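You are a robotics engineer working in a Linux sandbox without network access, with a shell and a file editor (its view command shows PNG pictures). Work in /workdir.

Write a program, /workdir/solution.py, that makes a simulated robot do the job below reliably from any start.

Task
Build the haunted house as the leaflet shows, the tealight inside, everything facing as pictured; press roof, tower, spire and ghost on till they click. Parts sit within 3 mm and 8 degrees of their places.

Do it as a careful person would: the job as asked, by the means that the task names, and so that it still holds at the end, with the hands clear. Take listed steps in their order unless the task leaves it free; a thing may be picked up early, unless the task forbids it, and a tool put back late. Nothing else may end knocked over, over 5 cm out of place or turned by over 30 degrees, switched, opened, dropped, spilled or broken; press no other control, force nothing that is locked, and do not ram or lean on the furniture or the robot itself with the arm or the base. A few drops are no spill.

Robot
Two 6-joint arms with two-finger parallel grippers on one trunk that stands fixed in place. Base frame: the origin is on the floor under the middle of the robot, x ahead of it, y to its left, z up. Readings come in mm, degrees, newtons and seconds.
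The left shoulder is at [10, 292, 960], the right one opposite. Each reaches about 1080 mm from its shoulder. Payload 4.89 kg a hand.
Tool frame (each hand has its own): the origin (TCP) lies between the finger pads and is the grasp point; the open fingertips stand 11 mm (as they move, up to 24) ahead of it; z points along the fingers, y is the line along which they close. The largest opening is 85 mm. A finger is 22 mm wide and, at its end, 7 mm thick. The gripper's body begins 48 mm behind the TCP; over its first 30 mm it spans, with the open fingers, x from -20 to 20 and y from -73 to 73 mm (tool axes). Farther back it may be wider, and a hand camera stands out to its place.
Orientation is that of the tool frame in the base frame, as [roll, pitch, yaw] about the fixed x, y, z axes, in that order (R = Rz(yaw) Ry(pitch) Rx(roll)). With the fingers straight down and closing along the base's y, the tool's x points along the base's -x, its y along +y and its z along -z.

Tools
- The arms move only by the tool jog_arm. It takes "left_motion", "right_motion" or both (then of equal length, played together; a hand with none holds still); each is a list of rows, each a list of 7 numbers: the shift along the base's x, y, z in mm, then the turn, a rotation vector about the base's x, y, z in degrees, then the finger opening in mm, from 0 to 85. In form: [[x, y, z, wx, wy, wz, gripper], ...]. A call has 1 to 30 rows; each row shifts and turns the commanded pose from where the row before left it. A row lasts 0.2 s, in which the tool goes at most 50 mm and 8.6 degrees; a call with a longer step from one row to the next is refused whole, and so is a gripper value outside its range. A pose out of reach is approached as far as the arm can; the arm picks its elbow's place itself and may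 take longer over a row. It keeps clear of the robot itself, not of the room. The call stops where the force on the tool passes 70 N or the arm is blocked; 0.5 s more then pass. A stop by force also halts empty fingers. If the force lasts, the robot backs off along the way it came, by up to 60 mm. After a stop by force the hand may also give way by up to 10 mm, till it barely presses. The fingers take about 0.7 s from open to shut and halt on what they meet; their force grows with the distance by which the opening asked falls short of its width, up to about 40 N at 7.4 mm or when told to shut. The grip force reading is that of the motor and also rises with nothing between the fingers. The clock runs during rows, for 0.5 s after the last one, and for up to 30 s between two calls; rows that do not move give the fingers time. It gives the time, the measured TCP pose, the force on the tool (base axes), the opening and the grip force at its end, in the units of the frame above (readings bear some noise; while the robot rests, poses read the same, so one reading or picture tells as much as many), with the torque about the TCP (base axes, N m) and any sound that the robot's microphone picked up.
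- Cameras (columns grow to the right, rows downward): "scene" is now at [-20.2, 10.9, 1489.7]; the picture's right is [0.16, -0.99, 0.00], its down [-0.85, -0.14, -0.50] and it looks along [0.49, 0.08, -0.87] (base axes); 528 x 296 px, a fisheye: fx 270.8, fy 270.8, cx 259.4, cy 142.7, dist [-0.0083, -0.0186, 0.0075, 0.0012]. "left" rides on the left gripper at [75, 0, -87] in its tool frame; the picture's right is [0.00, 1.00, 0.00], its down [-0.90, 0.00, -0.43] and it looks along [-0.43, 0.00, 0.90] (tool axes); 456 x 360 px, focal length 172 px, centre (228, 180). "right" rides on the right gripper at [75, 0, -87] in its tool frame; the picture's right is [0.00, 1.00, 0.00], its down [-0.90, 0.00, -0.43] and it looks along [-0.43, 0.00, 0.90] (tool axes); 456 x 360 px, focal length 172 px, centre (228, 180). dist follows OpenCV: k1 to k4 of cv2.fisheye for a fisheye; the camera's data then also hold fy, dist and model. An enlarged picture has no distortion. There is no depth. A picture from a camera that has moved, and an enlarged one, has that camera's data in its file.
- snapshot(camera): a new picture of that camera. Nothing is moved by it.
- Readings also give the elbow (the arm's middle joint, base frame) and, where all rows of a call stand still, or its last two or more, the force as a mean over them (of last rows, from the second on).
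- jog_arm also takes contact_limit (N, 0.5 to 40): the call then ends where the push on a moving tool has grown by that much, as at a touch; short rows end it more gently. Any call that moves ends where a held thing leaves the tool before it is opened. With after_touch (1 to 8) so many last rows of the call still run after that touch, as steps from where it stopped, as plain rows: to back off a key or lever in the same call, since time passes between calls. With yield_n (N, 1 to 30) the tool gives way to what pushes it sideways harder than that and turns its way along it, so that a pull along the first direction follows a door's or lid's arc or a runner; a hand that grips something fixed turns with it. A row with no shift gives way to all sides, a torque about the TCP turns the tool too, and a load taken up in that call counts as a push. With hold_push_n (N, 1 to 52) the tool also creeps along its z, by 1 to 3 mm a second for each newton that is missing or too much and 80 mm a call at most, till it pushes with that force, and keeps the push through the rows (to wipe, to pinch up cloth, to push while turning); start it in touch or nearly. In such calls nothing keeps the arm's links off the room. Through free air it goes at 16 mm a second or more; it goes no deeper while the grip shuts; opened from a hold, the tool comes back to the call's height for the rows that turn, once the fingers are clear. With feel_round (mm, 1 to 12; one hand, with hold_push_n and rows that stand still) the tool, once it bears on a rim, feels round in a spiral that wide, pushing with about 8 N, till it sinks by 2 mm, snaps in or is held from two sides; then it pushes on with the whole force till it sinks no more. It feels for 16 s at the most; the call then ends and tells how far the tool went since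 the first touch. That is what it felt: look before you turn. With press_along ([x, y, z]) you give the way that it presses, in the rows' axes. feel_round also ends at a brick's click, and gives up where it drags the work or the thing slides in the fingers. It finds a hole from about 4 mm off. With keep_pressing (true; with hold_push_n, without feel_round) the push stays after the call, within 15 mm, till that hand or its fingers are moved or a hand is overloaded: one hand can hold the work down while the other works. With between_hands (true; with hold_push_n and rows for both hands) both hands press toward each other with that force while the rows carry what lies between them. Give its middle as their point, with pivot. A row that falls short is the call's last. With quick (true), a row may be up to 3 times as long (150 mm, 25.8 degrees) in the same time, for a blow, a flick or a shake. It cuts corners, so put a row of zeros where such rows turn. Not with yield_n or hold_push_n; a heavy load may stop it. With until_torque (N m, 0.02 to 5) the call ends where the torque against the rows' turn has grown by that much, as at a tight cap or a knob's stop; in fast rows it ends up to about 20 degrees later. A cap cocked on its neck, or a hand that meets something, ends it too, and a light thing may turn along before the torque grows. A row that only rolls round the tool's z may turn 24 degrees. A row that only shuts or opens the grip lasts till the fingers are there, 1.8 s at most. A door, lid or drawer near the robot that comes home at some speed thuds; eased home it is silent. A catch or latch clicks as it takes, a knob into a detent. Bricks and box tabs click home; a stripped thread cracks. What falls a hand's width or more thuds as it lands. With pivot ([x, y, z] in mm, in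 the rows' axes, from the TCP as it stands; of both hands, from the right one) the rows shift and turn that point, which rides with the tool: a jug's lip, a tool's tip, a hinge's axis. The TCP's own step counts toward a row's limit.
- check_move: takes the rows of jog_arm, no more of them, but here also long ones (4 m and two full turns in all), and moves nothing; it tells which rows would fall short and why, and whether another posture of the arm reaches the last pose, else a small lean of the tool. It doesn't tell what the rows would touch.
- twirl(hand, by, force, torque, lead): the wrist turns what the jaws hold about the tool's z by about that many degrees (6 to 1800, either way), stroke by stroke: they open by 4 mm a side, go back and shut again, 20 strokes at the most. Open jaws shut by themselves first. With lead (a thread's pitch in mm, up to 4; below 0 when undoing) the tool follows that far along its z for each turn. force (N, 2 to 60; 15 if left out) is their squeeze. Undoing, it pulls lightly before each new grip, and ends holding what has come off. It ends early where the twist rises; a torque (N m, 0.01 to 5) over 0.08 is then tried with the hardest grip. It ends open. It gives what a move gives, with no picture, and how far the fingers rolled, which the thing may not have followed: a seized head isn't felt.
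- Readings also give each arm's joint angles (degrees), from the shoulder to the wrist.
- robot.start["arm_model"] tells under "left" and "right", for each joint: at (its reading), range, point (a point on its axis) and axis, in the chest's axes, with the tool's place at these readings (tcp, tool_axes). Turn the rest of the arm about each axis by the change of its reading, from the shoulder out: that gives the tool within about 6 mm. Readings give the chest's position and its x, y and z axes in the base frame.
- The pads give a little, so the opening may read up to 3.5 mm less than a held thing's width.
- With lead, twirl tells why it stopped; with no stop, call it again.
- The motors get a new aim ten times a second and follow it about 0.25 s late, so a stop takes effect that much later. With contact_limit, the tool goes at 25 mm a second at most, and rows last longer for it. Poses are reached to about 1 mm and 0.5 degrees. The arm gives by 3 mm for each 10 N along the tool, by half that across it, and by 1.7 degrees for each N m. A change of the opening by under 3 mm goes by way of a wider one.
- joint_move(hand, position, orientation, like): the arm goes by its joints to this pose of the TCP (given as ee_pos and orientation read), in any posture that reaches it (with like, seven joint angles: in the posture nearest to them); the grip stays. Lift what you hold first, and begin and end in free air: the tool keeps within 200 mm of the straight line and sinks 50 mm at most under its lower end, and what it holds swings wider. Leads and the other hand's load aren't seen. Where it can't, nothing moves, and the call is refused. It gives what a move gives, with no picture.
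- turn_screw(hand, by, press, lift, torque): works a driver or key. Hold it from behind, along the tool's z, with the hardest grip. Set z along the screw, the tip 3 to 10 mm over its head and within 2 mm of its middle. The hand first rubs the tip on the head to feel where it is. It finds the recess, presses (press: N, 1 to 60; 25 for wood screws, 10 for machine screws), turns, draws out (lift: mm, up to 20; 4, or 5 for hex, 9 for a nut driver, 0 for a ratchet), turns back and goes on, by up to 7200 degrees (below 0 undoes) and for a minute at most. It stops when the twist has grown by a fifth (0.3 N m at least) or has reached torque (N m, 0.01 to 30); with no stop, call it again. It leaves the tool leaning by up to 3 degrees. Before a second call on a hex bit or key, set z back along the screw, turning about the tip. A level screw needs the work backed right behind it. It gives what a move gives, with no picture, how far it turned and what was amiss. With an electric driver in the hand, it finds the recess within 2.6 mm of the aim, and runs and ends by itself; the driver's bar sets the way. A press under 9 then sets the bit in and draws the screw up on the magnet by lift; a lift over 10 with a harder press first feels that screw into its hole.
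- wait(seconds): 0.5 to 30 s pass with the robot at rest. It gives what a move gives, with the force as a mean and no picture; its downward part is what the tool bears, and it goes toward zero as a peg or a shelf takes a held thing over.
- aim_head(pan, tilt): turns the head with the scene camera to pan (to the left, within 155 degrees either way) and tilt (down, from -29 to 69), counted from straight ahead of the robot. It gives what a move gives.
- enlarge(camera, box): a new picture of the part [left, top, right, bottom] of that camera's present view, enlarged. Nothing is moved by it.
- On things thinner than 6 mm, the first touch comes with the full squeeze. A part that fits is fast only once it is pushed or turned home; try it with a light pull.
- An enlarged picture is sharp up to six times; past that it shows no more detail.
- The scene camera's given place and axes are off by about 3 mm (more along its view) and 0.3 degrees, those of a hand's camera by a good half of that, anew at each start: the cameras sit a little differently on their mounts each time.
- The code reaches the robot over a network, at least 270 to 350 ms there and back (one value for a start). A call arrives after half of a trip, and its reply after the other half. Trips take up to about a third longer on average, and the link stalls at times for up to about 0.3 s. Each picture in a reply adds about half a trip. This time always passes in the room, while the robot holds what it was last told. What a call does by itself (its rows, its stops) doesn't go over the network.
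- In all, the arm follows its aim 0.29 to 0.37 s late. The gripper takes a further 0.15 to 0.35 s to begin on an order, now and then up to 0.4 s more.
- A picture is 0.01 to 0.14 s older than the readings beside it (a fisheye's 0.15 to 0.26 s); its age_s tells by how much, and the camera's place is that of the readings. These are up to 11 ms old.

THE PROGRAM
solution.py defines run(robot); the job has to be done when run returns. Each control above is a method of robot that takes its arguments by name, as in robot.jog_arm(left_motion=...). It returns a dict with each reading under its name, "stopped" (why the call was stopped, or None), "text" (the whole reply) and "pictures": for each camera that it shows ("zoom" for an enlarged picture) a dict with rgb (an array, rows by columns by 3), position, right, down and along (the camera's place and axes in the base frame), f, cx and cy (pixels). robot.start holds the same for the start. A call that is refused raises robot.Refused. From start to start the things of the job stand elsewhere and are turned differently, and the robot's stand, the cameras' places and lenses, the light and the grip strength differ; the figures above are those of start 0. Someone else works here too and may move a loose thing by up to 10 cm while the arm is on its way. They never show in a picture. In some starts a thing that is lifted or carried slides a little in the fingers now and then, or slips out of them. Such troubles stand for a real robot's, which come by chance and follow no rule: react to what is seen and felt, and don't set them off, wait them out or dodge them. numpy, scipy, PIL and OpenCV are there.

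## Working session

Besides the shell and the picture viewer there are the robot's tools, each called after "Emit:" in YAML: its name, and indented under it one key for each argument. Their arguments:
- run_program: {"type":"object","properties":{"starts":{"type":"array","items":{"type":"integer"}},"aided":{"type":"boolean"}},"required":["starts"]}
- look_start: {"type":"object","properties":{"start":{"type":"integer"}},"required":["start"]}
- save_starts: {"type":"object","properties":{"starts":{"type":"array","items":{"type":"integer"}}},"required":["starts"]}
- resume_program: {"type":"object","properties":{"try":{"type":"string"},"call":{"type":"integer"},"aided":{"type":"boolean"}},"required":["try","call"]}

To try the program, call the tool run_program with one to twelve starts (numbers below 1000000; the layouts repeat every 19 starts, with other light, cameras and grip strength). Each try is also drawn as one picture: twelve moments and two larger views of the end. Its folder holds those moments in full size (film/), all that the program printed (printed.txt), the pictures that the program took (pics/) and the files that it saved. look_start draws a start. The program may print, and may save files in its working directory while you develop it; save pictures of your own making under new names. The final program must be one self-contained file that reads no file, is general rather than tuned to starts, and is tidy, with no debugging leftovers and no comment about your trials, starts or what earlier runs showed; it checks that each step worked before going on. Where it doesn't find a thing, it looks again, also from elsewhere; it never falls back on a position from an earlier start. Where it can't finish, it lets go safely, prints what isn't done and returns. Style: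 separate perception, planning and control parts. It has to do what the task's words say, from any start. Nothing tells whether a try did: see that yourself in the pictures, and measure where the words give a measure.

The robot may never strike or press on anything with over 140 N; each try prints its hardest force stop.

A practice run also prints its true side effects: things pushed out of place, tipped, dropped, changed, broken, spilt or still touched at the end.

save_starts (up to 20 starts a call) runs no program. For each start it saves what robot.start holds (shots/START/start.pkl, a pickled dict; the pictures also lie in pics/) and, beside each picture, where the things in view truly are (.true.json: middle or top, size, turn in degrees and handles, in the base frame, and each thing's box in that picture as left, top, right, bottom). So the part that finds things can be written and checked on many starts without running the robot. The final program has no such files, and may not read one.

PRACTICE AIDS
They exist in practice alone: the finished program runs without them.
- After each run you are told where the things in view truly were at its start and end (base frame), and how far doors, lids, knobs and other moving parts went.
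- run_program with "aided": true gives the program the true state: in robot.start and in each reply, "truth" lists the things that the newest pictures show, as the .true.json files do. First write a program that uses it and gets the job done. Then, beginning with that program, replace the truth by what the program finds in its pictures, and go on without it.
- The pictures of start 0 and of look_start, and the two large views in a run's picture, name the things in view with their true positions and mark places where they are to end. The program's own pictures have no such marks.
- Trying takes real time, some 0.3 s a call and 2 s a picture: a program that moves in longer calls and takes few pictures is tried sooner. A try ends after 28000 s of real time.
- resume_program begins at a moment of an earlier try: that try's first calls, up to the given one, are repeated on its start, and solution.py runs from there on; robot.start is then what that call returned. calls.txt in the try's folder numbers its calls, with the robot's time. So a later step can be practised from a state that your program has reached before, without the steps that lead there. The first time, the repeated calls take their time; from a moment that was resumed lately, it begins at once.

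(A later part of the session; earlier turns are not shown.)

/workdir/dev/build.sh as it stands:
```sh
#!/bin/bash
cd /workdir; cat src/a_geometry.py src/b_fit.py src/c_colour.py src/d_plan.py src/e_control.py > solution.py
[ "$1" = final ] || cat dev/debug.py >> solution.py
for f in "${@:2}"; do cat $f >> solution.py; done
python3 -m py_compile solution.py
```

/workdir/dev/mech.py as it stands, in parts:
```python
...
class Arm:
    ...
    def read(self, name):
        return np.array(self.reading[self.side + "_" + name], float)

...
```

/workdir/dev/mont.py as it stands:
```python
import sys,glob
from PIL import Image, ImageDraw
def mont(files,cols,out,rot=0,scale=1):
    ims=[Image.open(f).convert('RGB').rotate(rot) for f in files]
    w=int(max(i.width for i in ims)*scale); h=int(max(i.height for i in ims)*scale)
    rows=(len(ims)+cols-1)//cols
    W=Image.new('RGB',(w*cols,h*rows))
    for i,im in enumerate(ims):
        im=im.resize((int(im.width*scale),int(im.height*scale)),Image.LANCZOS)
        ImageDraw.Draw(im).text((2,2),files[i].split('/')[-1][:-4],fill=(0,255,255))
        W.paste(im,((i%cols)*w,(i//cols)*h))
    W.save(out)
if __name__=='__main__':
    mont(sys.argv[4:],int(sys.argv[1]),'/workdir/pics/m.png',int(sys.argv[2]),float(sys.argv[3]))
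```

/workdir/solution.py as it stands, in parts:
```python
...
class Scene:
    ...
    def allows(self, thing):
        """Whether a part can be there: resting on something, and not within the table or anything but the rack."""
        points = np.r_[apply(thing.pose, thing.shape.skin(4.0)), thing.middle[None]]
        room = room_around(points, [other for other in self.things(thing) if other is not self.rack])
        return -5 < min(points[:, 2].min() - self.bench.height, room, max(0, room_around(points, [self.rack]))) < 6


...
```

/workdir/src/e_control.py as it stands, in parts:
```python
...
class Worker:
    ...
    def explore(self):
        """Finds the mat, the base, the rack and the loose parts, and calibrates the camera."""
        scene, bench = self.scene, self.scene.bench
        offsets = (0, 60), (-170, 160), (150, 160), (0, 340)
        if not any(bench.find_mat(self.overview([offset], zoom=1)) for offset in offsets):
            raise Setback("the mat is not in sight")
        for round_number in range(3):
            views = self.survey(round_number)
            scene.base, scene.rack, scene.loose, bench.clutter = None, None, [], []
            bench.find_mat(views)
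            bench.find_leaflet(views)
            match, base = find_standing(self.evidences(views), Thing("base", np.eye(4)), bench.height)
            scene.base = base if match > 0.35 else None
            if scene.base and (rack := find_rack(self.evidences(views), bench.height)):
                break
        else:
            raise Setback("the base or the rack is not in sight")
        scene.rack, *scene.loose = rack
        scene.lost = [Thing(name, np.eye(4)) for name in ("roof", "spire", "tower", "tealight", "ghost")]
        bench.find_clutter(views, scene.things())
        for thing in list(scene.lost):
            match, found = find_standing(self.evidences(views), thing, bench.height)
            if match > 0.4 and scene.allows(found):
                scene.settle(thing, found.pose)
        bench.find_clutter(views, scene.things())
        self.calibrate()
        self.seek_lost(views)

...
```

```bash
cd /workdir && python3 dev/mont.py 2 180 1.0 runs/037_start106/pics/{006,009,011,014}_zoom.png && python3 -c "
from PIL import Image; print(Image.open('pics/m.png').size)"; grep -h "standing ghost" runs/0[23][0-9]_*/log.txt | awk '$3<0.55' | wc -l;  grep -h "standing ghost" runs/0[23][0-9]_*/log.txt | wc -l; grep "standing ghost" runs/0[23][0-9]_*/log.txt | awk '$4<0.55' | cut -c1-120
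```

```text
(912, 720)
156
293
runs/021_start11/log.txt:  standing ghost 0.24 [661.6 -258.9 739.7 yaw 12.4 tilt 0.0] 0.1s
runs/022_start17/log.txt:  standing ghost 0.54 [574.4 -396.1 740.0 yaw 12.4 tilt 0.0] 0.3s
runs/022_start17/log.txt:  standing ghost -0.1 [799.2 -108.5 739.4 yaw 12.4 tilt 0.0] 0.1s
runs/024_start20/log.txt:  standing ghost 0.03 [860.8 63.8 739.7 yaw 34.1 tilt 0.0] 0.3s
runs/024_start20/log.txt:  standing ghost 0.12 [755.1 -2.5 739.7 yaw 24.8 tilt 0.0] 0.2s
runs/024_start20/log.txt:  standing ghost 0.54 [735.6 -222.4 739.7 yaw -80.7 tilt 0.0] 0.5s
runs/024_start20/log.txt:  standing ghost 0.53 [629.5 -218.2 739.7 yaw 9.3 tilt 0.0] 0.3s
runs/024_start20/log.txt:  standing ghost 0.05 [857.3 75.1 739.7 yaw -3.1 tilt 0.0] 0.2s
runs/024_start20/log.txt:  standing ghost 0.51 [612.1 -210.3 739.7 yaw 3.1 tilt 0.0] 0.3s
runs/024_start20/log.txt:  standing ghost 0.06 [815.9 -159.9 739.7 yaw 0.0 tilt 0.0] 0.2s
runs/024_start20/log.txt:  standing ghost 0.41 [635.9 -216.8 739.7 yaw 12.4 tilt 0.0] 0.3s
runs/024_start20/log.txt:  standing ghost 0.51 [756.1 -295.2 739.7 yaw 12.4 tilt 0.0] 0.4s
runs/024_start20/log.txt:  standing ghost 0.54 [628.9 -285.6 739.7 yaw -68.3 tilt 0.0] 0.3s
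runs/024_start20/log.txt:  standing ghost 0.5 [731.1 -140.5 739.7 yaw -6.2 tilt 0.0] 0.4s
runs/024_start20/log.txt:  standing ghost 0.37 [677.1 -331.2 739.7 yaw 24.8 tilt 0.0] 0.3s
runs/024_start20/log.txt:  standing ghost -0.1 [691.7 -241.6 739.7 yaw 7.8 tilt 0.0] 0.1s
runs/024_start20/log.txt:  standing ghost 0.22 [771.0 -246.4 739.7 yaw 21.7 tilt 0.0] 0.1s
runs/024_start20/log.txt:  standing ghost 0.02 [782.5 -356.5 739.7 yaw -3.1 tilt 0.0] 0.0s
runs/024_start20/log.txt:  standing ghost 0.53 [624.4 -162.5 739.7 yaw 21.7 tilt 0.0] 0.2s
runs/024_start20/log.txt:  standing ghost 0.26 [792.5 -93.2 739.7 yaw 14.0 tilt 0.0] 0.2s
runs/024_start20/log.txt:  standing ghost 0.52 [770.7 -213.4 739.7 yaw 37.2 tilt 0.0] 0.4s
runs/024_start20/log.txt:  standing ghost 0.49 [586.1 -371.0 739.7 yaw -68.3 tilt 0.0] 0.2s
runs/024_start20/log.txt:  standing ghost 0.5 [698.8 -306.2 739.7 yaw 37.2 tilt 0.0] 0.2s
runs/024_start20/log.txt:  standing ghost 0.12 [847.5 67.4 739.7 yaw 4.7 tilt 0.0] 0.1s
runs/024_start20/log.txt:  standing ghost 0.46 [722.3 -204.7 739.7 yaw -80.7 tilt 0.0] 0.3s
runs/024_start20/log.txt:  standing ghost 0.48 [654.3 -231.4 739.7 yaw 21.7 tilt 0.0] 0.3s
runs/024_start20/log.txt:  standing ghost 0.38 [875.5 -329.6 739.7 yaw 24.8 tilt 0.0] 0.2s
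runs/024_start20/log.txt:  standing ghost 0.27 [726.6 -193.0 739.7 yaw -24.8 tilt 0.0] 0.2s
runs/024_start20/log.txt:  standing ghost 0.53 [721.6 -181.8 739.7 yaw -86.9 tilt 0.0] 0.4s
runs/024_start20/log.txt:  standing ghost 0.48 [674.7 -148.0 739.7 yaw 91.6 tilt 0.0] 0.3s
runs/024_start20/log.txt:  standing ghost 0.47 [752.2 -147.6 739.7 yaw 0.0 tilt 0.0] 0.3s
runs/024_start20/log.txt:  standing ghost 0.52 [653.4 -232.0 739.7 yaw 55.9 tilt 0.0] 0.4s
runs/024_start20/log.txt:  standing ghost 0.46 [618.0 -205.3 739.7 yaw -3.1 tilt 0.0] 0.2s
runs/024_start20/log.txt:  standing ghost 0.47 [814.6 -162.9 739.7 yaw 18.6 tilt 0.0] 0.1s
runs/025_start0/log.txt:  standing ghost 0.0 [633.3 26.8 739.7 yaw 12.4 tilt 0.0] 0.4s
runs/025_start0/log.txt:  standing ghost 0.0 [833.1 41.3 739.7 yaw 24.8 tilt 0.0] 0.2s
runs/025_start0/log.txt:  standing ghost 0.0 [576.4 -16.8 739.7 yaw 0.0 tilt 0.0] 0.3s
runs/025_start0/log.txt:  standing ghost -0.9 [537.5 47.2 739.7 yaw -24.8 tilt 0.0] 0.2s
runs/025_start0/log.txt:  standing ghost 0.04 [977.9 -74.2 739.7 yaw 49.7 tilt 0.0] 0.4s
runs/025_start0/log.txt:  standing ghost 0.0 [923.6 117.7 739.7 yaw 12.4 tilt 0.0] 0.4s
runs/025_start0/log.txt:  standing ghost 0.0 [635.6 23.1 739.7 yaw -12.4 tilt 0.0] 0.2s
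runs/025_start0/log.txt:  standing ghost 0.0 [706.8 25.2 739.7 yaw 12.4 tilt 0.0] 0.3s
runs/025_start0/log.txt:  standing ghost -0.0 [781.1 25.1 739.7 yaw 24.8 tilt 0.0] 0.2s
runs/025_start0/log.txt:  standing ghost -0.0 [526.0 86.0 739.7 yaw -12.4 tilt 0.0] 0.3s
runs/025_start0/log.txt:  standing ghost -0.11 [869.8 -199.4 739.7 yaw 37.2 tilt 0.0] 0.1s
runs/025_start0/log.txt:  standing ghost 0.0 [655.8 1.2 739.7 yaw 0.0 tilt 0.0] 0.3s
runs/025_start0/log.txt:  standing ghost -0.0 [530.1 19.6 739.7 yaw 24.8 tilt 0.0] 0.2s
runs/025_start0/log.txt:  standing ghost -0.01 [592.5 23.6 739.7 yaw 12.4 tilt 0.0] 0.4s
runs/025_start0/log.txt:  standing ghost 0.39 [844.1 -189.4 739.7 yaw -12.4 tilt 0.0] 0.1s
runs/025_start0/log.txt:  standing ghost 0.0 [521.0 92.9 739.7 yaw 24.8 tilt 0.0] 0.2s
runs/025_start0/log.txt:  standing ghost 0.0 [737.2 57.6 739.7 yaw 37.2 tilt 0.0] 0.4s
runs/025_start0/log.txt:  standing ghost -0.0 [570.5 17.1 739.7 yaw 0.0 tilt 0.0] 0.3s
runs/025_start0/log.txt:  standing ghost 0.0 [520.8 87.3 739.7 yaw 24.8 tilt 0.0] 0.3s
runs/025_start0/log.txt:  standing ghost -0.0 [766.6 -5.3 739.7 yaw -12.4 tilt 0.0] 0.2s
runs/025_start0/log.txt:  standing ghost 0.0 [836.2 26.1 739.7 yaw 12.4 tilt 0.0] 0.4s
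runs/025_start0/log.txt:  standing ghost 0.0 [517.3 117.5 739.7 yaw 24.8 tilt 0.0] 0.2s
runs/025_start0/log.txt:  standing ghost 0.0 [714.1 -20.2 739.7 yaw 0.0 tilt 0.0] 0.3s
runs/025_start0/log.txt:  standing ghost -0.0 [712.3 -5.4 739.7 yaw 0.0 tilt 0.0] 0.2s
runs/025_start0/log.txt:  standing ghost -0.1 [799.7 -189.7 739.7 yaw 43.4 tilt 0.0] 0.1s
runs/025_start0/log.txt:  standing ghost 0.0 [641.9 -15.8 739.7 yaw 0.0 tilt 0.0] 0.4s
runs/025_start0/log.txt:  standing ghost -0.0 [700.4 -4.4 739.7 yaw 12.4 tilt 0.0] 0.3s
runs/025_start0/log.txt:  standing ghost 0.0 [520.8 94.5 739.7 yaw 12.4 tilt 0.0] 0.3s
runs/025_start0/log.txt:  standing ghost -0.0 [552.2 11.0 739.7 yaw -24.8 tilt 0.0] 0.1s
runs/025_start0/log.txt:  standing ghost -0.0 [829.7 -1.8 739.7 yaw 24.8 tilt 0.0] 0.4s
runs/025_start0/log.txt:  standing ghost 0.0 [538.5 89.2 739.7 yaw -24.8 tilt 0.0] 0.3s
runs/025_start0/log.txt:  standing ghost -0.01 [568.3 -10.0 739.7 yaw 0.0 tilt 0.0] 0.2s
runs/025_start0/log.txt:  standing ghost 0.01 [979.2 -80.9 739.7 yaw 6.2 tilt 0.0] 0.3s
runs/025_start0/log.txt:  standing ghost 0.0 [520.9 86.5 739.7 yaw 24.8 tilt 0.0] 0.3s
runs/025_start0/log.txt:  standing ghost -0.0 [708.4 -4.8 739.7 yaw 0.0 tilt 0.0] 0.2s
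runs/025_start0/log.txt:  standing ghost -0.0 [832.8 -1.9 739.7 yaw 24.8 tilt 0.0] 0.4s
runs/025_start0/log.txt:  standing ghost 0.0 [520.9 93.3 739.7 yaw 24.8 tilt 0.0] 0.2s
runs/025_start0/log.txt:  standing ghost 0.0 [734.4 19.1 739.7 yaw 24.8 tilt 0.0] 0.2s
runs/025_start0/log.txt:  standing ghost 0.0 [774.5 44.8 739.7 yaw 74.5 tilt 0.0] 0.3s
runs/025_start0/log.txt:  standing ghost -0.0 [690.6 -4.5 739.7 yaw -12.4 tilt 0.0] 0.2s
runs/025_start0/log.txt:  standing ghost 0.0 [920.6 -141.6 739.7 yaw 12.4 tilt 0.0] 0.1s
runs/025_start0/log.txt:  standing ghost 0.13 [977.6 -85.3 739.7 yaw 24.8 tilt 0.0] 0.3s
runs/025_start0/log.txt:  standing ghost -0.9 [554.5 8.1 739.7 yaw 18.6 tilt 0.0] 0.2s
runs/025_start0/log.txt:  standing ghost -0.0 [573.2 -4.3 739.7 yaw 12.4 tilt 0.0] 0.3s
runs/025_start0/log.txt:  standing ghost 0.0 [829.8 -8.9 739.7 yaw -12.4 tilt 0.0] 0.2s
runs/025_start0/log.txt:  standing ghost 0.0 [520.6 92.9 739.7 yaw 0.0 tilt 0.0] 0.3s
runs/025_start0/log.txt:  standing ghost 0.0 [734.9 57.3 739.7 yaw 49.7 tilt 0.0] 0.3s
runs/025_start0/log.txt:  standing ghost 0.0 [570.1 19.2 739.7 yaw 24.8 tilt 0.0] 0.3s
runs/025_start0/log.txt:  standing ghost -0.0 [556.6 -11.3 739.7 yaw 24.8 tilt 0.0] 0.2s
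runs/025_start0/log.txt:  standing ghost 0.0 [552.8 126.9 739.7 yaw 12.4 tilt 0.0] 0.1s
runs/025_start0/log.txt:  standing ghost -1.0 [548.4 -153.8 739.9 yaw -19.7 tilt 0.0] 0.0s
runs/025_start0/log.txt:  standing ghost 0.0 [520.8 93.1 739.7 yaw 24.8 tilt 0.0] 0.2s
runs/025_start0/log.txt:  standing ghost -0.01 [560.7 -5.8 739.7 yaw 0.0 tilt 0.0] 0.1s
runs/025_start0/log.txt:  standing ghost 0.0 [778.3 33.2 739.7 yaw 49.7 tilt 0.0] 0.3s
runs/025_start0/log.txt:  standing ghost -0.08 [793.1 -192.8 739.7 yaw 9.3 tilt 0.0] 0.1s
runs/025_start0/log.txt:  standing ghost 0.0 [645.5 -8.3 739.7 yaw -0.0 tilt 0.0] 0.2s
runs/025_start0/log.txt:  standing ghost -0.01 [522.7 34.4 739.7 yaw 12.4 tilt 0.0] 0.1s
runs/025_start0/log.txt:  standing ghost -0.0 [518.5 65.1 739.7 yaw 12.4 tilt 0.0] 0.1s
runs/025_start0/log.txt:  standing ghost 0.0 [891.9 -20.5 739.7 yaw 12.4 tilt 0.0] 0.2s
runs/025_start0/log.txt:  standing ghost 0.12 [977.3 -84.3 739.7 yaw 34.1 tilt 0.0] 0.2s
runs/025_start0/log.txt:  standing ghost 0.0 [520.3 92.7 739.7 yaw -12.4 tilt 0.0] 0.2s
runs/025_start0/log.txt:  standing ghost 0.0 [740.8 57.4 739.7 yaw 49.7 tilt 0.0] 0.4s
runs/025_start0/log.txt:  standing ghost 0.0 [519.8 -8.1 739.7 yaw 12.4 tilt 0.0] 0.2s
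runs/025_start0/log.txt:  standing ghost -0.0 [533.8 82.6 739.7 yaw -12.4 tilt 0.0] 0.3s
runs/025_start0/log.txt:  standing ghost 0.0 [836.0 -8.5 739.7 yaw 12.4 tilt 0.0] 0.3s
runs/025_start0/log.txt:  standing ghost 0.0 [686.0 -11.7 739.7 yaw -0.0 tilt 0.0] 0.2s
runs/025_start0/log.txt:  standing ghost -0.0 [694.7 -4.8 739.7 yaw -12.4 tilt 0.0] 0.2s
runs/025_start0/log.txt:  standing ghost 0.0 [766.4 30.0 739.7 yaw 24.8 tilt 0.0] 0.1s
runs/025_start0/log.txt:  standing ghost -0.0 [517.5 125.0 739.7 yaw -12.4 tilt 0.0] 0.2s
runs/025_start0/log.txt:  standing ghost 0.0 [520.9 95.3 739.7 yaw 24.8 tilt 0.0] 0.1s
runs/025_start0/log.txt:  standing ghost -0.11 [874.8 -193.5 739.7 yaw 40.3 tilt 0.0] 0.1s
runs/025_start0/log.txt:  standing ghost 0.0 [740.1 -12.5 739.7 yaw -12.4 tilt 0.0] 0.2s
runs/025_start0/log.txt:  standing ghost 0.0 [521.0 93.8 739.7 yaw 0.0 tilt 0.0] 0.2s
runs/025_start0/log.txt:  standing ghost -0.01 [560.2 -5.2 739.7 yaw 12.4 tilt 0.0] 0.2s
runs/025_start0/log.txt:  standing ghost 0.0 [631.2 -16.4 739.7 yaw 12.4 tilt 0.0] 0.3s
runs/025_start0/log.txt:  standing ghost 0.0 [760.6 28.3 739.7 yaw 62.1 tilt 0.0] 0.3s
runs/025_start0/log.txt:  standing ghost -0.0 [657.6 16.0 739.7 yaw -12.4 tilt 0.0] 0.3s
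runs/025_start0/log.txt:  standing ghost -0.01 [567.7 -6.3 739.7 yaw -12.4 tilt 0.0] 0.1s
runs/025_start0/log.txt:  standing ghost 0.0 [520.8 93.8 739.7 yaw 12.4 tilt 0.0] 0.2s
runs/025_start0/log.txt:  standing ghost 0.0 [739.5 57.9 739.7 yaw 49.7 tilt 0.0] 0.3s
runs/025_start0/log.txt:  standing ghost 0.0 [777.1 42.3 739.7 yaw 49.7 tilt 0.0] 0.3s
runs/025_start0/log.txt:  standing ghost 0.0 [538.3 86.9 739.7 yaw 12.4 tilt 0.0] 0.3s
runs/025_start0/log.txt:  standing ghost -0.01 [580.6 -3.5 739.7 yaw 24.8 tilt 0.0] 0.2s
runs/025_start0/log.txt:  standing ghost -0.92 [643.4 3.1 739.7 yaw 0.0 tilt 0.0] 0.2s
runs/025_start0/log.txt:  standing ghost 0.0 [920.2 -141.4 739.7 yaw 12.4 tilt 0.0] 0.1s
runs/025_start0/log.txt:  standing ghost -0.0 [699.7 -4.9 739.7 yaw 0.0 tilt 0.0] 0.3s
runs/025_start0/log.txt:  standing ghost 0.0 [894.8 -12.4 739.7 yaw 0.0 tilt 0.0] 0.5s
runs/025_start0/log.txt:  standing ghost 0.0 [520.6 90.2 739.7 yaw 12.4 tilt 0.0] 0.3s
runs/025_start0/log.txt:  standing ghost -0.0 [686.5 -5.0 739.7 yaw 12.4 tilt 0.0] 0.2s
runs/025_start0/log.txt:  standing ghost 0.0 [778.7 -8.9 739.7 yaw 12.4 tilt 0.0] 0.2s
runs/025_start0/log.txt:  standing ghost 0.0 [537.9 88.3 739.7 yaw -12.4 tilt 0.0] 0.3s
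runs/025_start0/log.txt:  standing ghost 0.0 [826.5 41.8 739.7 yaw 24.8 tilt 0.0] 0.4s
runs/025_start0/log.txt:  standing ghost -0.0 [519.0 29.5 739.7 yaw -24.8 tilt 0.0] 0.3s
runs/025_start0/log.txt:  standing ghost -0.0 [761.2 -4.9 739.7 yaw 0.0 tilt 0.0] 0.2s
runs/025_start0/log.txt:  standing ghost 0.0 [647.2 -7.6 739.7 yaw 12.4 tilt 0.0] 0.2s
runs/025_start0/log.txt:  standing ghost 0.13 [977.0 -85.1 739.7 yaw 3.1 tilt 0.0] 0.3s
runs/025_start0/log.txt:  standing ghost 0.0 [520.9 87.9 739.7 yaw 24.8 tilt 0.0] 0.2s
runs/025_start0/log.txt:  standing ghost -0.01 [551.9 5.2 739.7 yaw -12.4 tilt 0.0] 0.2s
runs/025_start0/log.txt:  standing ghost 0.0 [596.5 8.9 739.7 yaw 0.0 tilt 0.0] 0.4s
runs/025_start0/log.txt:  standing ghost 0.0 [520.8 89.7 739.7 yaw 0.0 tilt 0.0] 0.3s
runs/025_start0/log.txt:  standing ghost 0.0 [906.3 -247.1 739.7 yaw 24.8 tilt 0.0] 0.2s
runs/025_start0/log.txt:  standing ghost 0.0 [689.3 -8.2 739.7 yaw 37.2 tilt 0.0] 0.3s
runs/025_start0/log.txt:  standing ghost -0.0 [628.3 -4.5 739.7 yaw 24.8 tilt 0.0] 0.2s
runs/025_start0/log.txt:  standing ghost 0.0 [781.0 25.0 739.7 yaw 24.8 tilt 0.0] 0.3s
runs/025_start0/log.txt:  standing ghost -0.0 [552.3 2.5 739.7 yaw 0.0 tilt 0.0] 0.2s
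runs/025_start0/log.txt:  standing ghost 0.0 [520.9 88.5 739.7 yaw 24.8 tilt 0.0] 0.3s
runs/025_start0/log.txt:  standing ghost 0.0 [738.6 140.9 739.7 yaw 0.0 tilt 0.0] 0.2s
runs/025_start0/log.txt:  standing ghost -0.92 [734.2 2.2 739.7 yaw -6.2 tilt 0.0] 0.1s
runs/025_start0/log.txt:  standing ghost -0.0 [539.9 80.0 739.7 yaw 12.4 tilt 0.0] 0.3s
runs/025_start0/log.txt:  standing ghost 0.0 [820.2 36.9 739.7 yaw -12.4 tilt 0.0] 0.3s
runs/025_start0/log.txt:  standing ghost 0.0 [688.4 -12.7 739.7 yaw 12.4 tilt 0.0] 0.2s
runs/025_start0/log.txt:  standing ghost -0.0 [531.0 129.5 739.7 yaw 24.8 tilt 0.0] 0.2s
runs/025_start0/log.txt:  standing ghost 0.0 [773.4 25.0 739.7 yaw 12.4 tilt 0.0] 0.3s
runs/025_start0/log.txt:  standing ghost -0.0 [907.7 -12.0 739.7 yaw -12.4 tilt 0.0] 0.3s
runs/025_start0/log.txt:  standing ghost 0.0 [521.3 93.0 739.7 yaw -0.0 tilt 0.0] 0.2s
runs/025_start0/log.txt:  standing ghost -0.0 [905.3 -154.3 739.7 yaw 24.8 tilt 0.0] 0.1s
runs/025_start0/log.txt:  standing ghost -0.0 [908.6 -12.3 739.7 yaw 12.4 tilt 0.0] 0.1s
runs/028_start49/log.txt:  standing ghost 0.45 [564.2 -34.6 740.0 yaw 24.8 tilt 0.0] 0.1s
runs/030_start68/log.txt:  standing ghost 0.36 [714.9 -276.1 740.0 yaw 6.2 tilt 0.0] 0.1s
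runs/031_start11/log.txt:  standing ghost 0.43 [562.0 -33.5 740.0 yaw 24.8 tilt 0.0] 0.1s
runs/033_start75/log.txt:  standing ghost 0.46 [363.5 -392.8 740.0 yaw -12.4 tilt 0.0] 0.1s
runs/037_start106/log.txt:  standing ghost 0.42 [724.1 -272.9 740.0 yaw 18.6 tilt 0.0] 0.2s
```

View /workdir/pics/m.png

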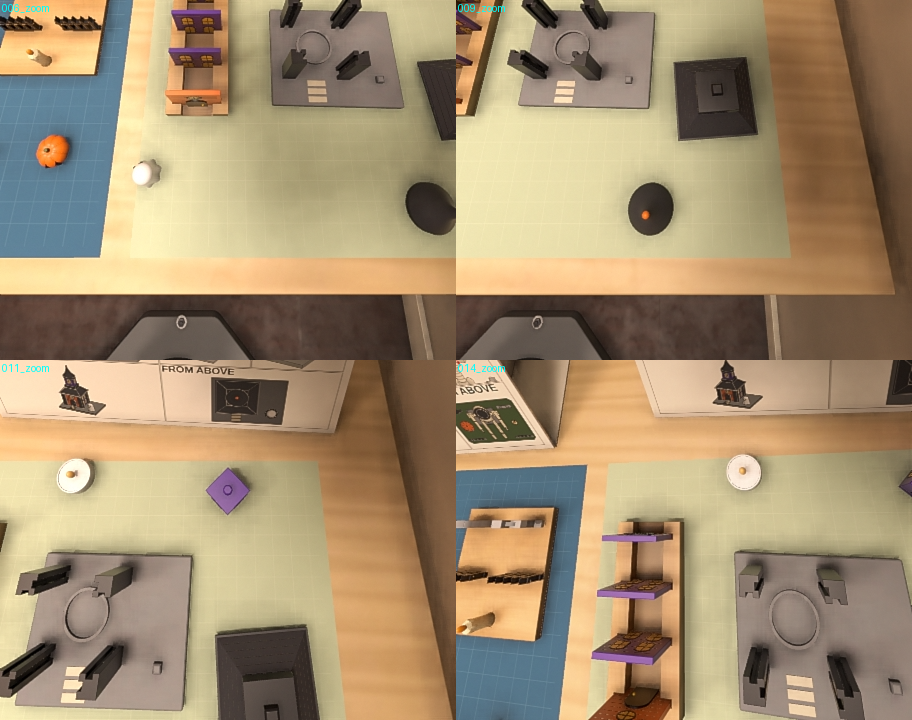

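```bash
cd /workdir && cp -r src old/src_037 && python3 - <<'EOF'
p='src/e_control.py'
s=open(p).read()
assert s.count("if match > 0.4 and scene.allows(found):")==1
s=s.replace("if match > 0.4 and scene.allows(found):","if match > 0.55 and scene.allows(found):")
open(p,'w').write(s)
EOF
for n in roof spire tower; do echo $n; for f in runs/03[0-7]_*/log.txt; do grep -m1 "standing $n" $f; done | awk '{print $3}' | sort -n | head -8 | tr '\n' ' '; echo; done
dev/build.sh final && awk 'length>120' solution.py | wc -l && grep -n "open(\|imwrite\|say(\|print(" solution.py
```

```text
roof
0.84 0.84 0.84 0.84 0.84 0.85 0.85 0.85 
spire
0.65 0.69 0.7 0.71 0.71 0.71 0.71 0.74 
tower
0.6 0.6 0.61 0.61 0.62 0.62 0.62 0.63 
0
1953:        print(f"Not fitted: {', '.join(missing)}. Last setbacks: {'; '.join(builder.setbacks[-2:])}.")
1955:        print("The haunted house is built.")
```

Emit:
run_program:
  starts: [109,110,111,112,113,114,115,116,117,118,119,125]

```text
start 109: the program ran to its end; ended at 707 s after 344 calls; force stops 0; side effects: none; picture: runs/038_start109/film.png
truly, at the start (base frame, mm): house base middle [671.0, -274.0, 780.0], turned 143.0 degrees; door wall middle [639.0, -88.0, 778.0], turned -90.0 degrees; window wall middle [684.0, -88.0, 778.0], turned -90.0 degrees; window wall middle [729.0, -88.0, 778.0], turned -90.0 degrees; window wall middle [774.0, -88.0, 778.0], turned -90.0 degrees; battery tealight middle [487.0, -166.0, 757.0], turned 73.0 degrees; house roof middle [795.0, -462.0, 768.0], turned 68.0 degrees; house tower middle [590.0, -425.0, 762.0], turned 18.0 degrees; tower spire middle [515.0, -457.0, 770.0], turned 94.0 degrees; yard ghost middle [527.0, -321.0, 761.0], turned -106.0 degrees; grinning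 pumpkin middle [586.0, 72.0, 755.0], turned -76.0 degrees; toy candle middle [688.0, 102.0, 770.0], turned -90.0 degrees; top hat middle [581.0, 157.0, 753.0], turned -90.0 degrees; picket fence middle [731.0, 64.0, 766.0], turned -90.0 degrees; grave cross middle [786.0, 64.0, 779.0], turned -90.0 degrees; picket fence middle [731.0, 140.0, 766.0], turned -90.0 degrees
truly, at the end (base frame, mm): house base middle [671.0, -268.0, 780.0], turned 142.0 degrees; door wall middle [703.0, -264.0, 785.0], turned 142.0 degrees; window wall middle [709.0, -310.0, 785.0], turned -128.0 degrees; window wall middle [663.0, -316.0, 785.0], turned 142.0 degrees; window wall middle [657.0, -270.0, 785.0], turned -128.0 degrees; battery tealight middle [684.0, -290.0, 767.0], turned 6.0 degrees; house roof middle [684.0, -290.0, 842.0], turned 52.0 degrees; house tower middle [684.0, -290.0, 885.0], turned -38.0 degrees; tower spire middle [684.0, -290.0, 931.0], turned 87.0 degrees; yard ghost middle [648.0, -212.0, 771.0], turned 142.0 degrees; raven middle [560.0, 234.0, 757.0], turned -102.0 degrees; graveyard plinth middle [701.0, 307.0, 771.0], turned -90.0 degrees; top hat middle [581.0, 157.0, 753.0], turned -90.0 degrees; grinning pumpkin middle [586.0, 72.0, 755.0], turned -76.0 degrees
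The haunted house is built.

start 110: the program ran to its end; ended at 688 s after 340 calls; force stops 0; side effects: none; picture: runs/038_start110/film.png
truly, at the start (base frame, mm): house base middle [687.0, -264.0, 780.0], turned 70.0 degrees; door wall middle [638.0, -88.0, 778.0], turned -90.0 degrees; window wall middle [683.0, -88.0, 778.0], turned -90.0 degrees; window wall middle [728.0, -88.0, 778.0], turned -90.0 degrees; window wall middle [773.0, -88.0, 778.0], turned -90.0 degrees; battery tealight middle [738.0, -7.0, 757.0], turned 64.0 degrees; house roof middle [773.0, -443.0, 768.0], turned -174.0 degrees; house tower middle [560.0, -539.0, 762.0], turned 28.0 degrees; tower spire middle [522.0, -132.0, 770.0], turned 33.0 degrees; yard ghost middle [810.0, -274.0, 761.0], turned 117.0 degrees; grinning pumpkin middle [586.0, 72.0, 755.0], turned -76.0 degrees; toy candle middle [688.0, 102.0, 770.0], turned -90.0 degrees; top hat middle [581.0, 157.0, 753.0], turned -90.0 degrees; picket fence middle [731.0, 64.0, 766.0], turned -90.0 degrees; picket fence middle [731.0, 140.0, 766.0], turned -90.0 degrees; grave cross middle [786.0, 64.0, 779.0], turned -90.0 degrees
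truly, at the end (base frame, mm): house base middle [687.0, -264.0, 780.0], turned 70.0 degrees; door wall middle [701.0, -294.0, 785.0], turned -110.0 degrees; window wall middle [658.0, -314.0, 785.0], turned 160.0 degrees; window wall middle [639.0, -272.0, 785.0], turned -110.0 degrees; window wall middle [681.0, -252.0, 785.0], turned 160.0 degrees; battery tealight middle [671.0, -283.0, 767.0], turned -30.0 degrees; house roof middle [670.0, -283.0, 842.0], turned -110.0 degrees; house tower middle [670.0, -283.0, 885.0], turned 70.0 degrees; tower spire middle [670.0, -283.0, 931.0], turned -16.0 degrees; yard ghost middle [734.0, -225.0, 771.0], turned 71.0 degrees; raven middle [560.0, 234.0, 757.0], turned -102.0 degrees; graveyard plinth middle [701.0, 307.0, 771.0], turned -90.0 degrees; top hat middle [581.0, 157.0, 753.0], turned -90.0 degrees; grinning pumpkin middle [586.0, 72.0, 755.0], turned -76.0 degrees
The haunted house is built.

start 111: the program ran to its end; ended at 610 s after 324 calls; force stops 0; side effects: none; picture: runs/038_start111/film.png
truly, at the start (base frame, mm): house base middle [704.0, -425.0, 780.0], turned -83.0 degrees; door wall middle [538.0, -188.0, 778.0], turned -90.0 degrees; window wall middle [583.0, -188.0, 778.0], turned -90.0 degrees; window wall middle [628.0, -188.0, 778.0], turned -90.0 degrees; window wall middle [673.0, -188.0, 778.0], turned -90.0 degrees; battery tealight middle [608.0, -276.0, 757.0], turned -177.0 degrees; house roof middle [563.0, -567.0, 768.0], turned -82.0 degrees; house tower middle [493.0, -367.0, 762.0], turned -101.0 degrees; tower spire middle [414.0, -607.0, 770.0], turned -31.0 degrees; yard ghost middle [512.0, -427.0, 761.0], turned 162.0 degrees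; toy candle middle [588.0, 2.0, 770.0], turned -90.0 degrees; picket fence middle [631.0, -36.0, 766.0], turned -90.0 degrees; grave cross middle [686.0, -36.0, 779.0], turned -90.0 degrees; picket fence middle [631.0, 40.0, 766.0], turned -90.0 degrees; gravestone middle [686.0, 40.0, 776.0], turned -90.0 degrees; grinning pumpkin middle [486.0, -28.0, 755.0], turned -76.0 degrees
truly, at the end (base frame, mm): house base middle [703.0, -424.0, 780.0], turned -83.0 degrees; door wall middle [677.0, -403.0, 785.0], turned 97.0 degrees; window wall middle [706.0, -366.0, 785.0], turned -173.0 degrees; window wall middle [743.0, -394.0, 785.0], turned 97.0 degrees; window wall middle [714.0, -431.0, 785.0], turned -173.0 degrees; battery tealight middle [709.0, -399.0, 767.0], turned 130.0 degrees; house roof middle [710.0, -399.0, 842.0], turned -83.0 degrees; house tower middle [710.0, -399.0, 885.0], turned -82.0 degrees; tower spire middle [710.0, -399.0, 931.0], turned 21.0 degrees; yard ghost middle [679.0, -479.0, 771.0], turned -82.0 degrees; leg bone middle [664.0, 431.0, 767.0], turned 180.0 degrees; leg bone middle [664.0, 469.0, 767.0], turned 180.0 degrees; arm bone middle [665.0, 393.0, 768.0], turned 180.0 degrees; arm bone middle [665.0, 355.0, 768.0], turned 180.0 degrees; graveyard plinth middle [601.0, 207.0, 771.0], turned -90.0 degrees; raven middle [460.0, 134.0, 757.0], turned -102.0 degrees
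The haunted house is built.

start 112: the program ran to its end; ended at 652 s after 316 calls; force stops 0; side effects: none; picture: runs/038_start112/film.png
truly, at the start (base frame, mm): house base middle [819.0, -276.0, 780.0], turned 21.0 degrees; door wall middle [689.0, -88.0, 778.0], turned -90.0 degrees; window wall middle [734.0, -88.0, 778.0], turned -90.0 degrees; window wall middle [779.0, -88.0, 778.0], turned -90.0 degrees; window wall middle [824.0, -88.0, 778.0], turned -90.0 degrees; battery tealight middle [626.0, -134.0, 757.0], turned -172.0 degrees; house roof middle [747.0, -457.0, 768.0], turned -80.0 degrees; house tower middle [654.0, -405.0, 762.0], turned -45.0 degrees; tower spire middle [621.0, -239.0, 770.0], turned 25.0 degrees; yard ghost middle [574.0, -398.0, 761.0], turned 1.0 degrees; grinning pumpkin middle [636.0, 72.0, 755.0], turned -76.0 degrees; top hat middle [631.0, 157.0, 753.0], turned -90.0 degrees; toy candle middle [738.0, 102.0, 770.0], turned -90.0 degrees; raven middle [610.0, 234.0, 757.0], turned -102.0 degrees; picket fence middle [781.0, 64.0, 766.0], turned -90.0 degrees; picket fence middle [781.0, 140.0, 766.0], turned -90.0 degrees
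truly, at the end (base frame, mm): house base middle [818.0, -277.0, 780.0], turned 21.0 degrees; door wall middle [804.0, -308.0, 785.0], turned -159.0 degrees; window wall middle [761.0, -289.0, 785.0], turned 111.0 degrees; window wall middle [780.0, -246.0, 785.0], turned -158.0 degrees; window wall middle [823.0, -264.0, 785.0], turned 112.0 degrees; battery tealight middle [792.0, -277.0, 767.0], turned -150.0 degrees; house roof middle [792.0, -277.0, 842.0], turned 21.0 degrees; house tower middle [792.0, -277.0, 885.0], turned 21.0 degrees; tower spire middle [792.0, -277.0, 931.0], turned 47.0 degrees; yard ghost middle [878.0, -287.0, 771.0], turned 22.0 degrees; raven middle [610.0, 234.0, 757.0], turned -102.0 degrees; top hat middle [631.0, 157.0, 753.0], turned -90.0 degrees
The haunted house is built.

start 113: the program ran to its end; ended at 666 s after 332 calls; force stops 0; side effects: none; picture: runs/038_start113/film.png
truly, at the start (base frame, mm): house base middle [437.0, -247.0, 780.0], turned -75.0 degrees; door wall middle [439.0, -88.0, 778.0], turned -90.0 degrees; window wall middle [484.0, -88.0, 778.0], turned -90.0 degrees; window wall middle [529.0, -88.0, 778.0], turned -90.0 degrees; window wall middle [574.0, -88.0, 778.0], turned -90.0 degrees; battery tealight middle [580.0, -218.0, 757.0], turned 145.0 degrees; house roof middle [522.0, -494.0, 768.0], turned 145.0 degrees; house tower middle [299.0, -322.0, 762.0], turned 109.0 degrees; tower spire middle [396.0, -7.0, 770.0], turned -34.0 degrees; yard ghost middle [363.0, -392.0, 761.0], turned 146.0 degrees; grave cross middle [586.0, 64.0, 779.0], turned -90.0 degrees; picket fence middle [531.0, 64.0, 766.0], turned -90.0 degrees; gravestone middle [586.0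, 140.0, 776.0], turned -90.0 degrees; toy candle middle [488.0, 102.0, 770.0], turned -90.0 degrees; picket fence middle [531.0, 140.0, 766.0], turned -90.0 degrees; grinning pumpkin middle [386.0, 72.0, 755.0], turned -76.0 degrees
truly, at the end (base frame, mm): house base middle [434.0, -244.0, 780.0], turned -77.0 degrees; door wall middle [407.0, -226.0, 785.0], turned 103.0 degrees; window wall middle [431.0, -187.0, 785.0], turned -167.0 degrees; window wall middle [471.0, -211.0, 785.0], turned 103.0 degrees; window wall middle [447.0, -251.0, 785.0], turned -167.0 degrees; battery tealight middle [439.0, -219.0, 767.0], turned 144.0 degrees; house roof middle [439.0, -219.0, 842.0], turned 103.0 degrees; house tower middle [439.0, -219.0, 885.0], turned 103.0 degrees; tower spire middle [439.0, -219.0, 931.0], turned -80.0 degrees; yard ghost middle [417.0, -302.0, 771.0], turned -76.0 degrees; arm bone middle [565.0, 455.0, 768.0], turned 180.0 degrees; graveyard plinth middle [501.0, 307.0, 771.0], turned -90.0 degrees; arm bone middle [565.0, 493.0, 768.0], turned 180.0 degrees; leg bone middle [564.0, 531.0, 767.0], turned -180.0 degrees; leg bone middle [564.0, 569.0, 767.0], turned 180.0 degrees; raven middle [360.0, 234.0, 757.0], turned -102.0 degrees
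The haunted house is built.

start 114: the program ran to its end; ended at 560 s after 313 calls; force stops 0; side effects: none; picture: runs/038_start114/film.png
truly, at the start (base frame, mm): house base middle [837.0, -216.0, 780.0], turned -1.0 degrees; door wall middle [689.0, -88.0, 778.0], turned -90.0 degrees; window wall middle [734.0, -88.0, 778.0], turned -90.0 degrees; window wall middle [779.0, -88.0, 778.0], turned -90.0 degrees; window wall middle [824.0, -88.0, 778.0], turned -90.0 degrees; battery tealight middle [588.0, -78.0, 757.0], turned 43.0 degrees; house roof middle [654.0, -205.0, 768.0], turned 57.0 degrees; house tower middle [677.0, -343.0, 762.0], turned -53.0 degrees; tower spire middle [611.0, -398.0, 770.0], turned 178.0 degrees; yard ghost middle [547.0, -154.0, 761.0], turned -19.0 degrees; top hat middle [631.0, 157.0, 753.0], turned -90.0 degrees; grinning pumpkin middle [636.0, 72.0, 755.0], turned -76.0 degrees; raven middle [610.0, 234.0, 757.0], turned -102.0 degrees; toy candle middle [738.0, 102.0, 770.0], turned -90.0 degrees; picket fence middle [781.0, 140.0, 766.0], turned -90.0 degrees; picket fence middle [781.0, 64.0, 766.0], turned -90.0 degrees
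truly, at the end (base frame, mm): house base middle [834.0, -217.0, 780.0], turned -2.0 degrees; door wall middle [809.0, -239.0, 785.0], turned 178.0 degrees; window wall middle [777.0, -205.0, 785.0], turned -92.0 degrees; window wall middle [843.0, -208.0, 785.0], turned -92.0 degrees; battery tealight middle [810.0, -206.0, 767.0], turned 41.0 degrees; house roof middle [810.0, -206.0, 842.0], turned 88.0 degrees; house tower middle [810.0, -206.0, 885.0], turned -92.0 degrees; tower spire middle [810.0, -206.0, 931.0], turned 175.0 degrees; yard ghost middle [884.0, -250.0, 771.0], turned -2.0 degrees; raven middle [610.0, 234.0, 757.0], turned -102.0 degrees; top hat middle [631.0, 157.0, 753.0], turned -90.0 degrees
The haunted house is built.

start 115: the program ran to its end; ended at 609 s after 326 calls; force stops 0; side effects: none; picture: runs/038_start115/film.png
truly, at the start (base frame, mm): house base middle [688.0, -236.0, 780.0], turned -102.0 degrees; door wall middle [689.0, -88.0, 778.0], turned -90.0 degrees; window wall middle [734.0, -88.0, 778.0], turned -90.0 degrees; window wall middle [779.0, -88.0, 778.0], turned -90.0 degrees; window wall middle [824.0, -88.0, 778.0], turned -90.0 degrees; battery tealight middle [589.0, -365.0, 757.0], turned 7.0 degrees; house roof middle [599.0, -485.0, 768.0], turned 34.0 degrees; house tower middle [807.0, -374.0, 762.0], turned 96.0 degrees; tower spire middle [542.0, -288.0, 770.0], turned -62.0 degrees; yard ghost middle [815.0, -163.0, 761.0], turned -174.0 degrees; grinning pumpkin middle [636.0, 72.0, 755.0], turned -76.0 degrees; top hat middle [631.0, 157.0, 753.0], turned -90.0 degrees; toy candle middle [738.0, 102.0, 770.0], turned -90.0 degrees; raven middle [610.0, 234.0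, 757.0], turned -102.0 degrees; picket fence middle [781.0, 64.0, 766.0], turned -90.0 degrees; picket fence middle [781.0, 140.0, 766.0], turned -90.0 degrees
truly, at the end (base frame, mm): house base middle [684.0, -237.0, 780.0], turned -103.0 degrees; door wall middle [667.0, -209.0, 785.0], turned -103.0 degrees; window wall middle [707.0, -184.0, 785.0], turned 167.0 degrees; window wall middle [732.0, -224.0, 785.0], turned -103.0 degrees; window wall middle [692.0, -248.0, 785.0], turned 167.0 degrees; battery tealight middle [699.0, -216.0, 767.0], turned -6.0 degrees; house roof middle [699.0, -216.0, 842.0], turned 77.0 degrees; house tower middle [699.0, -216.0, 885.0], turned 77.0 degrees; tower spire middle [699.0, -216.0, 931.0], turned -89.0 degrees; yard ghost middle [643.0, -281.0, 771.0], turned -104.0 degrees; raven middle [610.0, 234.0, 757.0], turned -102.0 degrees; top hat middle [631.0, 157.0, 753.0], turned -90.0 degrees
The haunted house is built.

start 116: the program ran to its end; ended at 630 s after 326 calls; force stops 0; side effects: none; picture: runs/038_start116/film.png
truly, at the start (base frame, mm): house base middle [770.0, -286.0, 780.0], turned -4.0 degrees; door wall middle [739.0, -138.0, 778.0], turned -90.0 degrees; window wall middle [784.0, -138.0, 778.0], turned -90.0 degrees; window wall middle [829.0, -138.0, 778.0], turned -90.0 degrees; window wall middle [874.0, -138.0, 778.0], turned -90.0 degrees; battery tealight middle [952.0, -186.0, 757.0], turned 146.0 degrees; house roof middle [755.0, -513.0, 768.0], turned 20.0 degrees; house tower middle [956.0, -387.0, 762.0], turned -54.0 degrees; tower spire middle [621.0, -138.0, 770.0], turned -177.0 degrees; yard ghost middle [912.0, -576.0, 761.0],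 turned 109.0 degrees; grinning pumpkin middle [686.0, 22.0, 755.0], turned -76.0 degrees; top hat middle [681.0, 107.0, 753.0], turned -90.0 degrees; raven middle [660.0, 184.0, 757.0], turned -102.0 degrees; toy candle middle [788.0, 52.0, 770.0], turned -90.0 degrees; picket fence middle [831.0, 14.0, 766.0], turned -90.0 degrees; picket fence middle [831.0, 90.0, 766.0], turned -90.0 degrees
truly, at the end (base frame, mm): house base middle [770.0, -287.0, 780.0], turned -4.0 degrees; door wall middle [744.0, -308.0, 785.0], turned 176.0 degrees; window wall middle [714.0, -273.0, 785.0], turned -94.0 degrees; window wall middle [749.0, -242.0, 785.0], turned 176.0 degrees; window wall middle [780.0, -277.0, 785.0], turned -94.0 degrees; battery tealight middle [747.0, -275.0, 767.0], turned 143.0 degrees; house roof middle [747.0, -275.0, 842.0], turned 87.0 degrees; house tower middle [747.0, -275.0, 885.0], turned -94.0 degrees; tower spire middle [747.0, -275.0, 931.0], turned 180.0 degrees; yard ghost middle [820.0, -321.0, 771.0], turned -3.0 degrees; raven middle [660.0, 184.0, 757.0], turned -102.0 degrees
The haunted house is built.

start 117: the program ran to its end; ended at 639 s after 317 calls; force stops 0; side effects: none; picture: runs/038_start117/film.png
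truly, at the start (base frame, mm): house base middle [561.0, -253.0, 780.0], turned 61.0 degrees; door wall middle [539.0, -88.0, 778.0], turned -90.0 degrees; window wall middle [584.0, -88.0, 778.0], turned -90.0 degrees; window wall middle [629.0, -88.0, 778.0], turned -90.0 degrees; window wall middle [674.0, -88.0, 778.0], turned -90.0 degrees; battery tealight middle [536.0, 3.0, 757.0], turned 10.0 degrees; house roof middle [684.0, -426.0, 768.0], turned 83.0 degrees; house tower middle [464.0, -42.0, 762.0], turned 96.0 degrees; tower spire middle [541.0, -430.0, 770.0], turned 133.0 degrees; yard ghost middle [729.0, -148.0, 761.0], turned -53.0 degrees; picket fence middle [631.0, 64.0, 766.0], turned -90.0 degrees; toy candle middle [588.0, 102.0, 770.0], turned -90.0 degrees; grave cross middle [686.0, 64.0, 779.0], turned -90.0 degrees; grinning pumpkin middle [486.0, 72.0, 755.0], turned -76.0 degrees; picket fence middle [631.0, 140.0, 766.0], turned -90.0 degrees; gravestone middle [686.0, 140.0, 776.0], turned -90.0 degrees
truly, at the end (base frame, mm): house base middle [561.0, -256.0, 780.0], turned 61.0 degrees; door wall middle [570.0, -288.0, 785.0], turned -119.0 degrees; window wall middle [525.0, -301.0, 785.0], turned 151.0 degrees; window wall middle [511.0, -256.0, 785.0], turned -119.0 degrees; window wall middle [557.0, -243.0, 785.0], turned 151.0 degrees; battery tealight middle [540.0, -272.0, 767.0], turned -64.0 degrees; house roof middle [541.0, -272.0, 842.0], turned 151.0 degrees; house tower middle [541.0, -272.0, 885.0], turned 61.0 degrees; tower spire middle [541.0, -272.0, 931.0], turned -150.0 degrees; yard ghost middle [613.0, -225.0, 771.0], turned 60.0 degrees; raven middle [460.0, 234.0, 757.0], turned -102.0 degrees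; graveyard plinth middle [601.0, 307.0, 771.0], turned -90.0 degrees; arm bone middle [665.0, 455.0, 768.0], turned 180.0 degrees; arm bone middle [665.0, 493.0, 768.0], turned 180.0 degrees; leg bone middle [664.0, 531.0, 767.0], turned -180.0 degrees; top hat middle [481.0, 157.0, 753.0], turned -90.0 degrees
The haunted house is built.

start 118: the program ran to its end; ended at 708 s after 340 calls; force stops 0; side effects: none; picture: runs/038_start118/film.png
truly, at the start (base frame, mm): house base middle [735.0, -320.0, 780.0], turned 92.0 degrees; door wall middle [688.0, -188.0, 778.0], turned -90.0 degrees; window wall middle [733.0, -188.0, 778.0], turned -90.0 degrees; window wall middle [778.0, -188.0, 778.0], turned -90.0 degrees; window wall middle [823.0, -188.0, 778.0], turned -90.0 degrees; battery tealight middle [610.0, -175.0, 757.0], turned 158.0 degrees; house roof middle [776.0, -534.0, 768.0], turned 0.0 degrees; house tower middle [592.0, -493.0, 762.0], turned 70.0 degrees; tower spire middle [643.0, -597.0, 770.0], turned -119.0 degrees; grinning pumpkin middle [636.0, -28.0, 755.0], turned -76.0 degrees; top hat middle [631.0, 57.0, 753.0], turned -90.0 degrees; toy candle middle [738.0, 2.0, 770.0], turned -90.0 degrees; picket fence middle [781.0, -36.0, 766.0], turned -90.0 degrees; raven middle [610.0, 134.0, 757.0], turned -102.0 degrees; picket fence middle [781.0, 40.0, 766.0], turned -90.0 degrees; grave cross middle [836.0, -36.0, 779.0], turned -90.0 degrees
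truly, at the end (base frame, mm): house base middle [735.0, -322.0, 780.0], turned 91.0 degrees; door wall middle [758.0, -346.0, 785.0], turned 91.0 degrees; window wall middle [726.0, -380.0, 785.0], turned -179.0 degrees; window wall middle [693.0, -347.0, 785.0], turned 91.0 degrees; window wall middle [725.0, -314.0, 785.0], turned -179.0 degrees; battery tealight middle [726.0, -347.0, 767.0], turned 145.0 degrees; house roof middle [725.0, -347.0, 842.0], turned 1.0 degrees; house tower middle [725.0, -347.0, 885.0], turned 91.0 degrees; tower spire middle [725.0, -347.0, 931.0], turned -28.0 degrees; yard ghost middle [765.0, -270.0, 771.0], turned 91.0 degrees; raven middle [610.0, 134.0, 757.0], turned -102.0 degrees
The haunted house is built.

start 119: the program ran to its end; ended at 731 s after 353 calls; force stops 0; side effects: none; picture: runs/038_start119/film.png
truly, at the start (base frame, mm): house base middle [788.0, -232.0, 780.0], turned -163.0 degrees; door wall middle [639.0, -88.0, 778.0], turned -90.0 degrees; window wall middle [684.0, -88.0, 778.0], turned -90.0 degrees; window wall middle [729.0, -88.0, 778.0], turned -90.0 degrees; window wall middle [774.0, -88.0, 778.0], turned -90.0 degrees; battery tealight middle [542.0, -43.0, 757.0], turned 109.0 degrees; house roof middle [604.0, -243.0, 768.0], turned -149.0 degrees; house tower middle [610.0, -391.0, 762.0], turned 100.0 degrees; tower spire middle [730.0, -389.0, 770.0], turned -93.0 degrees; yard ghost middle [684.0, -497.0, 761.0], turned 4.0 degrees; grinning pumpkin middle [586.0, 72.0, 755.0], turned -76.0 degrees; top hat middle [581.0, 157.0, 753.0], turned -90.0 degrees; toy candle middle [688.0, 102.0, 770.0], turned -90.0 degrees; picket fence middle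 [731.0, 64.0, 766.0], turned -90.0 degrees; raven middle [560.0, 234.0, 757.0], turned -102.0 degrees; picket fence middle [731.0, 140.0, 766.0], turned -90.0 degrees
truly, at the end (base frame, mm): house base middle [788.0, -233.0, 780.0], turned -165.0 degrees; door wall middle [805.0, -205.0, 785.0], turned -165.0 degrees; window wall middle [845.0, -228.0, 785.0], turned 105.0 degrees; window wall middle [822.0, -268.0, 785.0], turned -165.0 degrees; window wall middle [782.0, -246.0, 785.0], turned 105.0 degrees; battery tealight middle [814.0, -236.0, 767.0], turned 95.0 degrees; house roof middle [814.0, -237.0, 842.0], turned -165.0 degrees; house tower middle [814.0, -237.0, 885.0], turned 105.0 degrees; tower spire middle [814.0, -237.0, 931.0], turned -77.0 degrees; yard ghost middle [730.0, -218.0, 771.0], turned -163.0 degrees; raven middle [560.0, 234.0, 757.0], turned -102.0 degrees; graveyard plinth middle [701.0, 307.0, 771.0], turned -90.0 degrees; top hat middle [581.0, 157.0, 753.0], turned -90.0 degrees; grinning pumpkin middle [586.0, 72.0, 755.0], turned -76.0 degrees
The haunted house is built.

start 125: the program ran to its end; ended at 673 s after 352 calls; force stops 0; side effects: none; picture: runs/038_start125/film.png
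truly, at the start (base frame, mm): house base middle [696.0, -256.0, 780.0], turned -91.0 degrees; door wall middle [638.0, -88.0, 778.0], turned -90.0 degrees; window wall middle [683.0, -88.0, 778.0], turned -90.0 degrees; window wall middle [728.0, -88.0, 778.0], turned -90.0 degrees; window wall middle [773.0, -88.0, 778.0], turned -90.0 degrees; battery tealight middle [837.0, -196.0, 757.0], turned 37.0 degrees; house roof middle [645.0, -410.0, 768.0], turned -176.0 degrees; house tower middle [819.0, -374.0, 762.0], turned 44.0 degrees; tower spire middle [530.0, -339.0, 770.0], turned -94.0 degrees; yard ghost middle [564.0, -35.0, 761.0], turned 125.0 degrees; grinning pumpkin middle [586.0, 72.0, 755.0], turned -76.0 degrees; toy candle middle [688.0, 102.0, 770.0], turned -90.0 degrees; top hat middle [581.0, 157.0, 753.0], turned -90.0 degrees; picket fence middle [731.0, 64.0, 766.0], turned -90.0 degrees; grave cross middle [786.0, 64.0, 779.0], turned -90.0 degrees; picket fence middle [731.0, 140.0, 766.0], turned -90.0 degrees
truly, at the end (base frame, mm): house base middle [696.0, -256.0, 780.0], turned -92.0 degrees; door wall middle [674.0, -232.0, 785.0], turned -92.0 degrees; window wall middle [708.0, -200.0, 785.0], turned 178.0 degrees; window wall middle [740.0, -234.0, 785.0], turned -92.0 degrees; window wall middle [706.0, -266.0, 785.0], turned 178.0 degrees; house roof middle [707.0, -233.0, 842.0], turned 178.0 degrees; house tower middle [707.0, -233.0, 885.0], turned 88.0 degrees; tower spire middle [707.0, -233.0, 931.0], turned -96.0 degrees; yard ghost middle [663.0, -307.0, 771.0], turned -91.0 degrees; raven middle [560.0, 234.0, 757.0], turned -102.0 degrees; graveyard plinth middle [701.0, 307.0, 771.0], turned -90.0 degrees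; top hat middle [581.0, 157.0, 753.0], turned -90.0 degrees; grinning pumpkin middle [586.0, 72.0, 755.0], turned -76.0 degrees
The haunted house is built.
```

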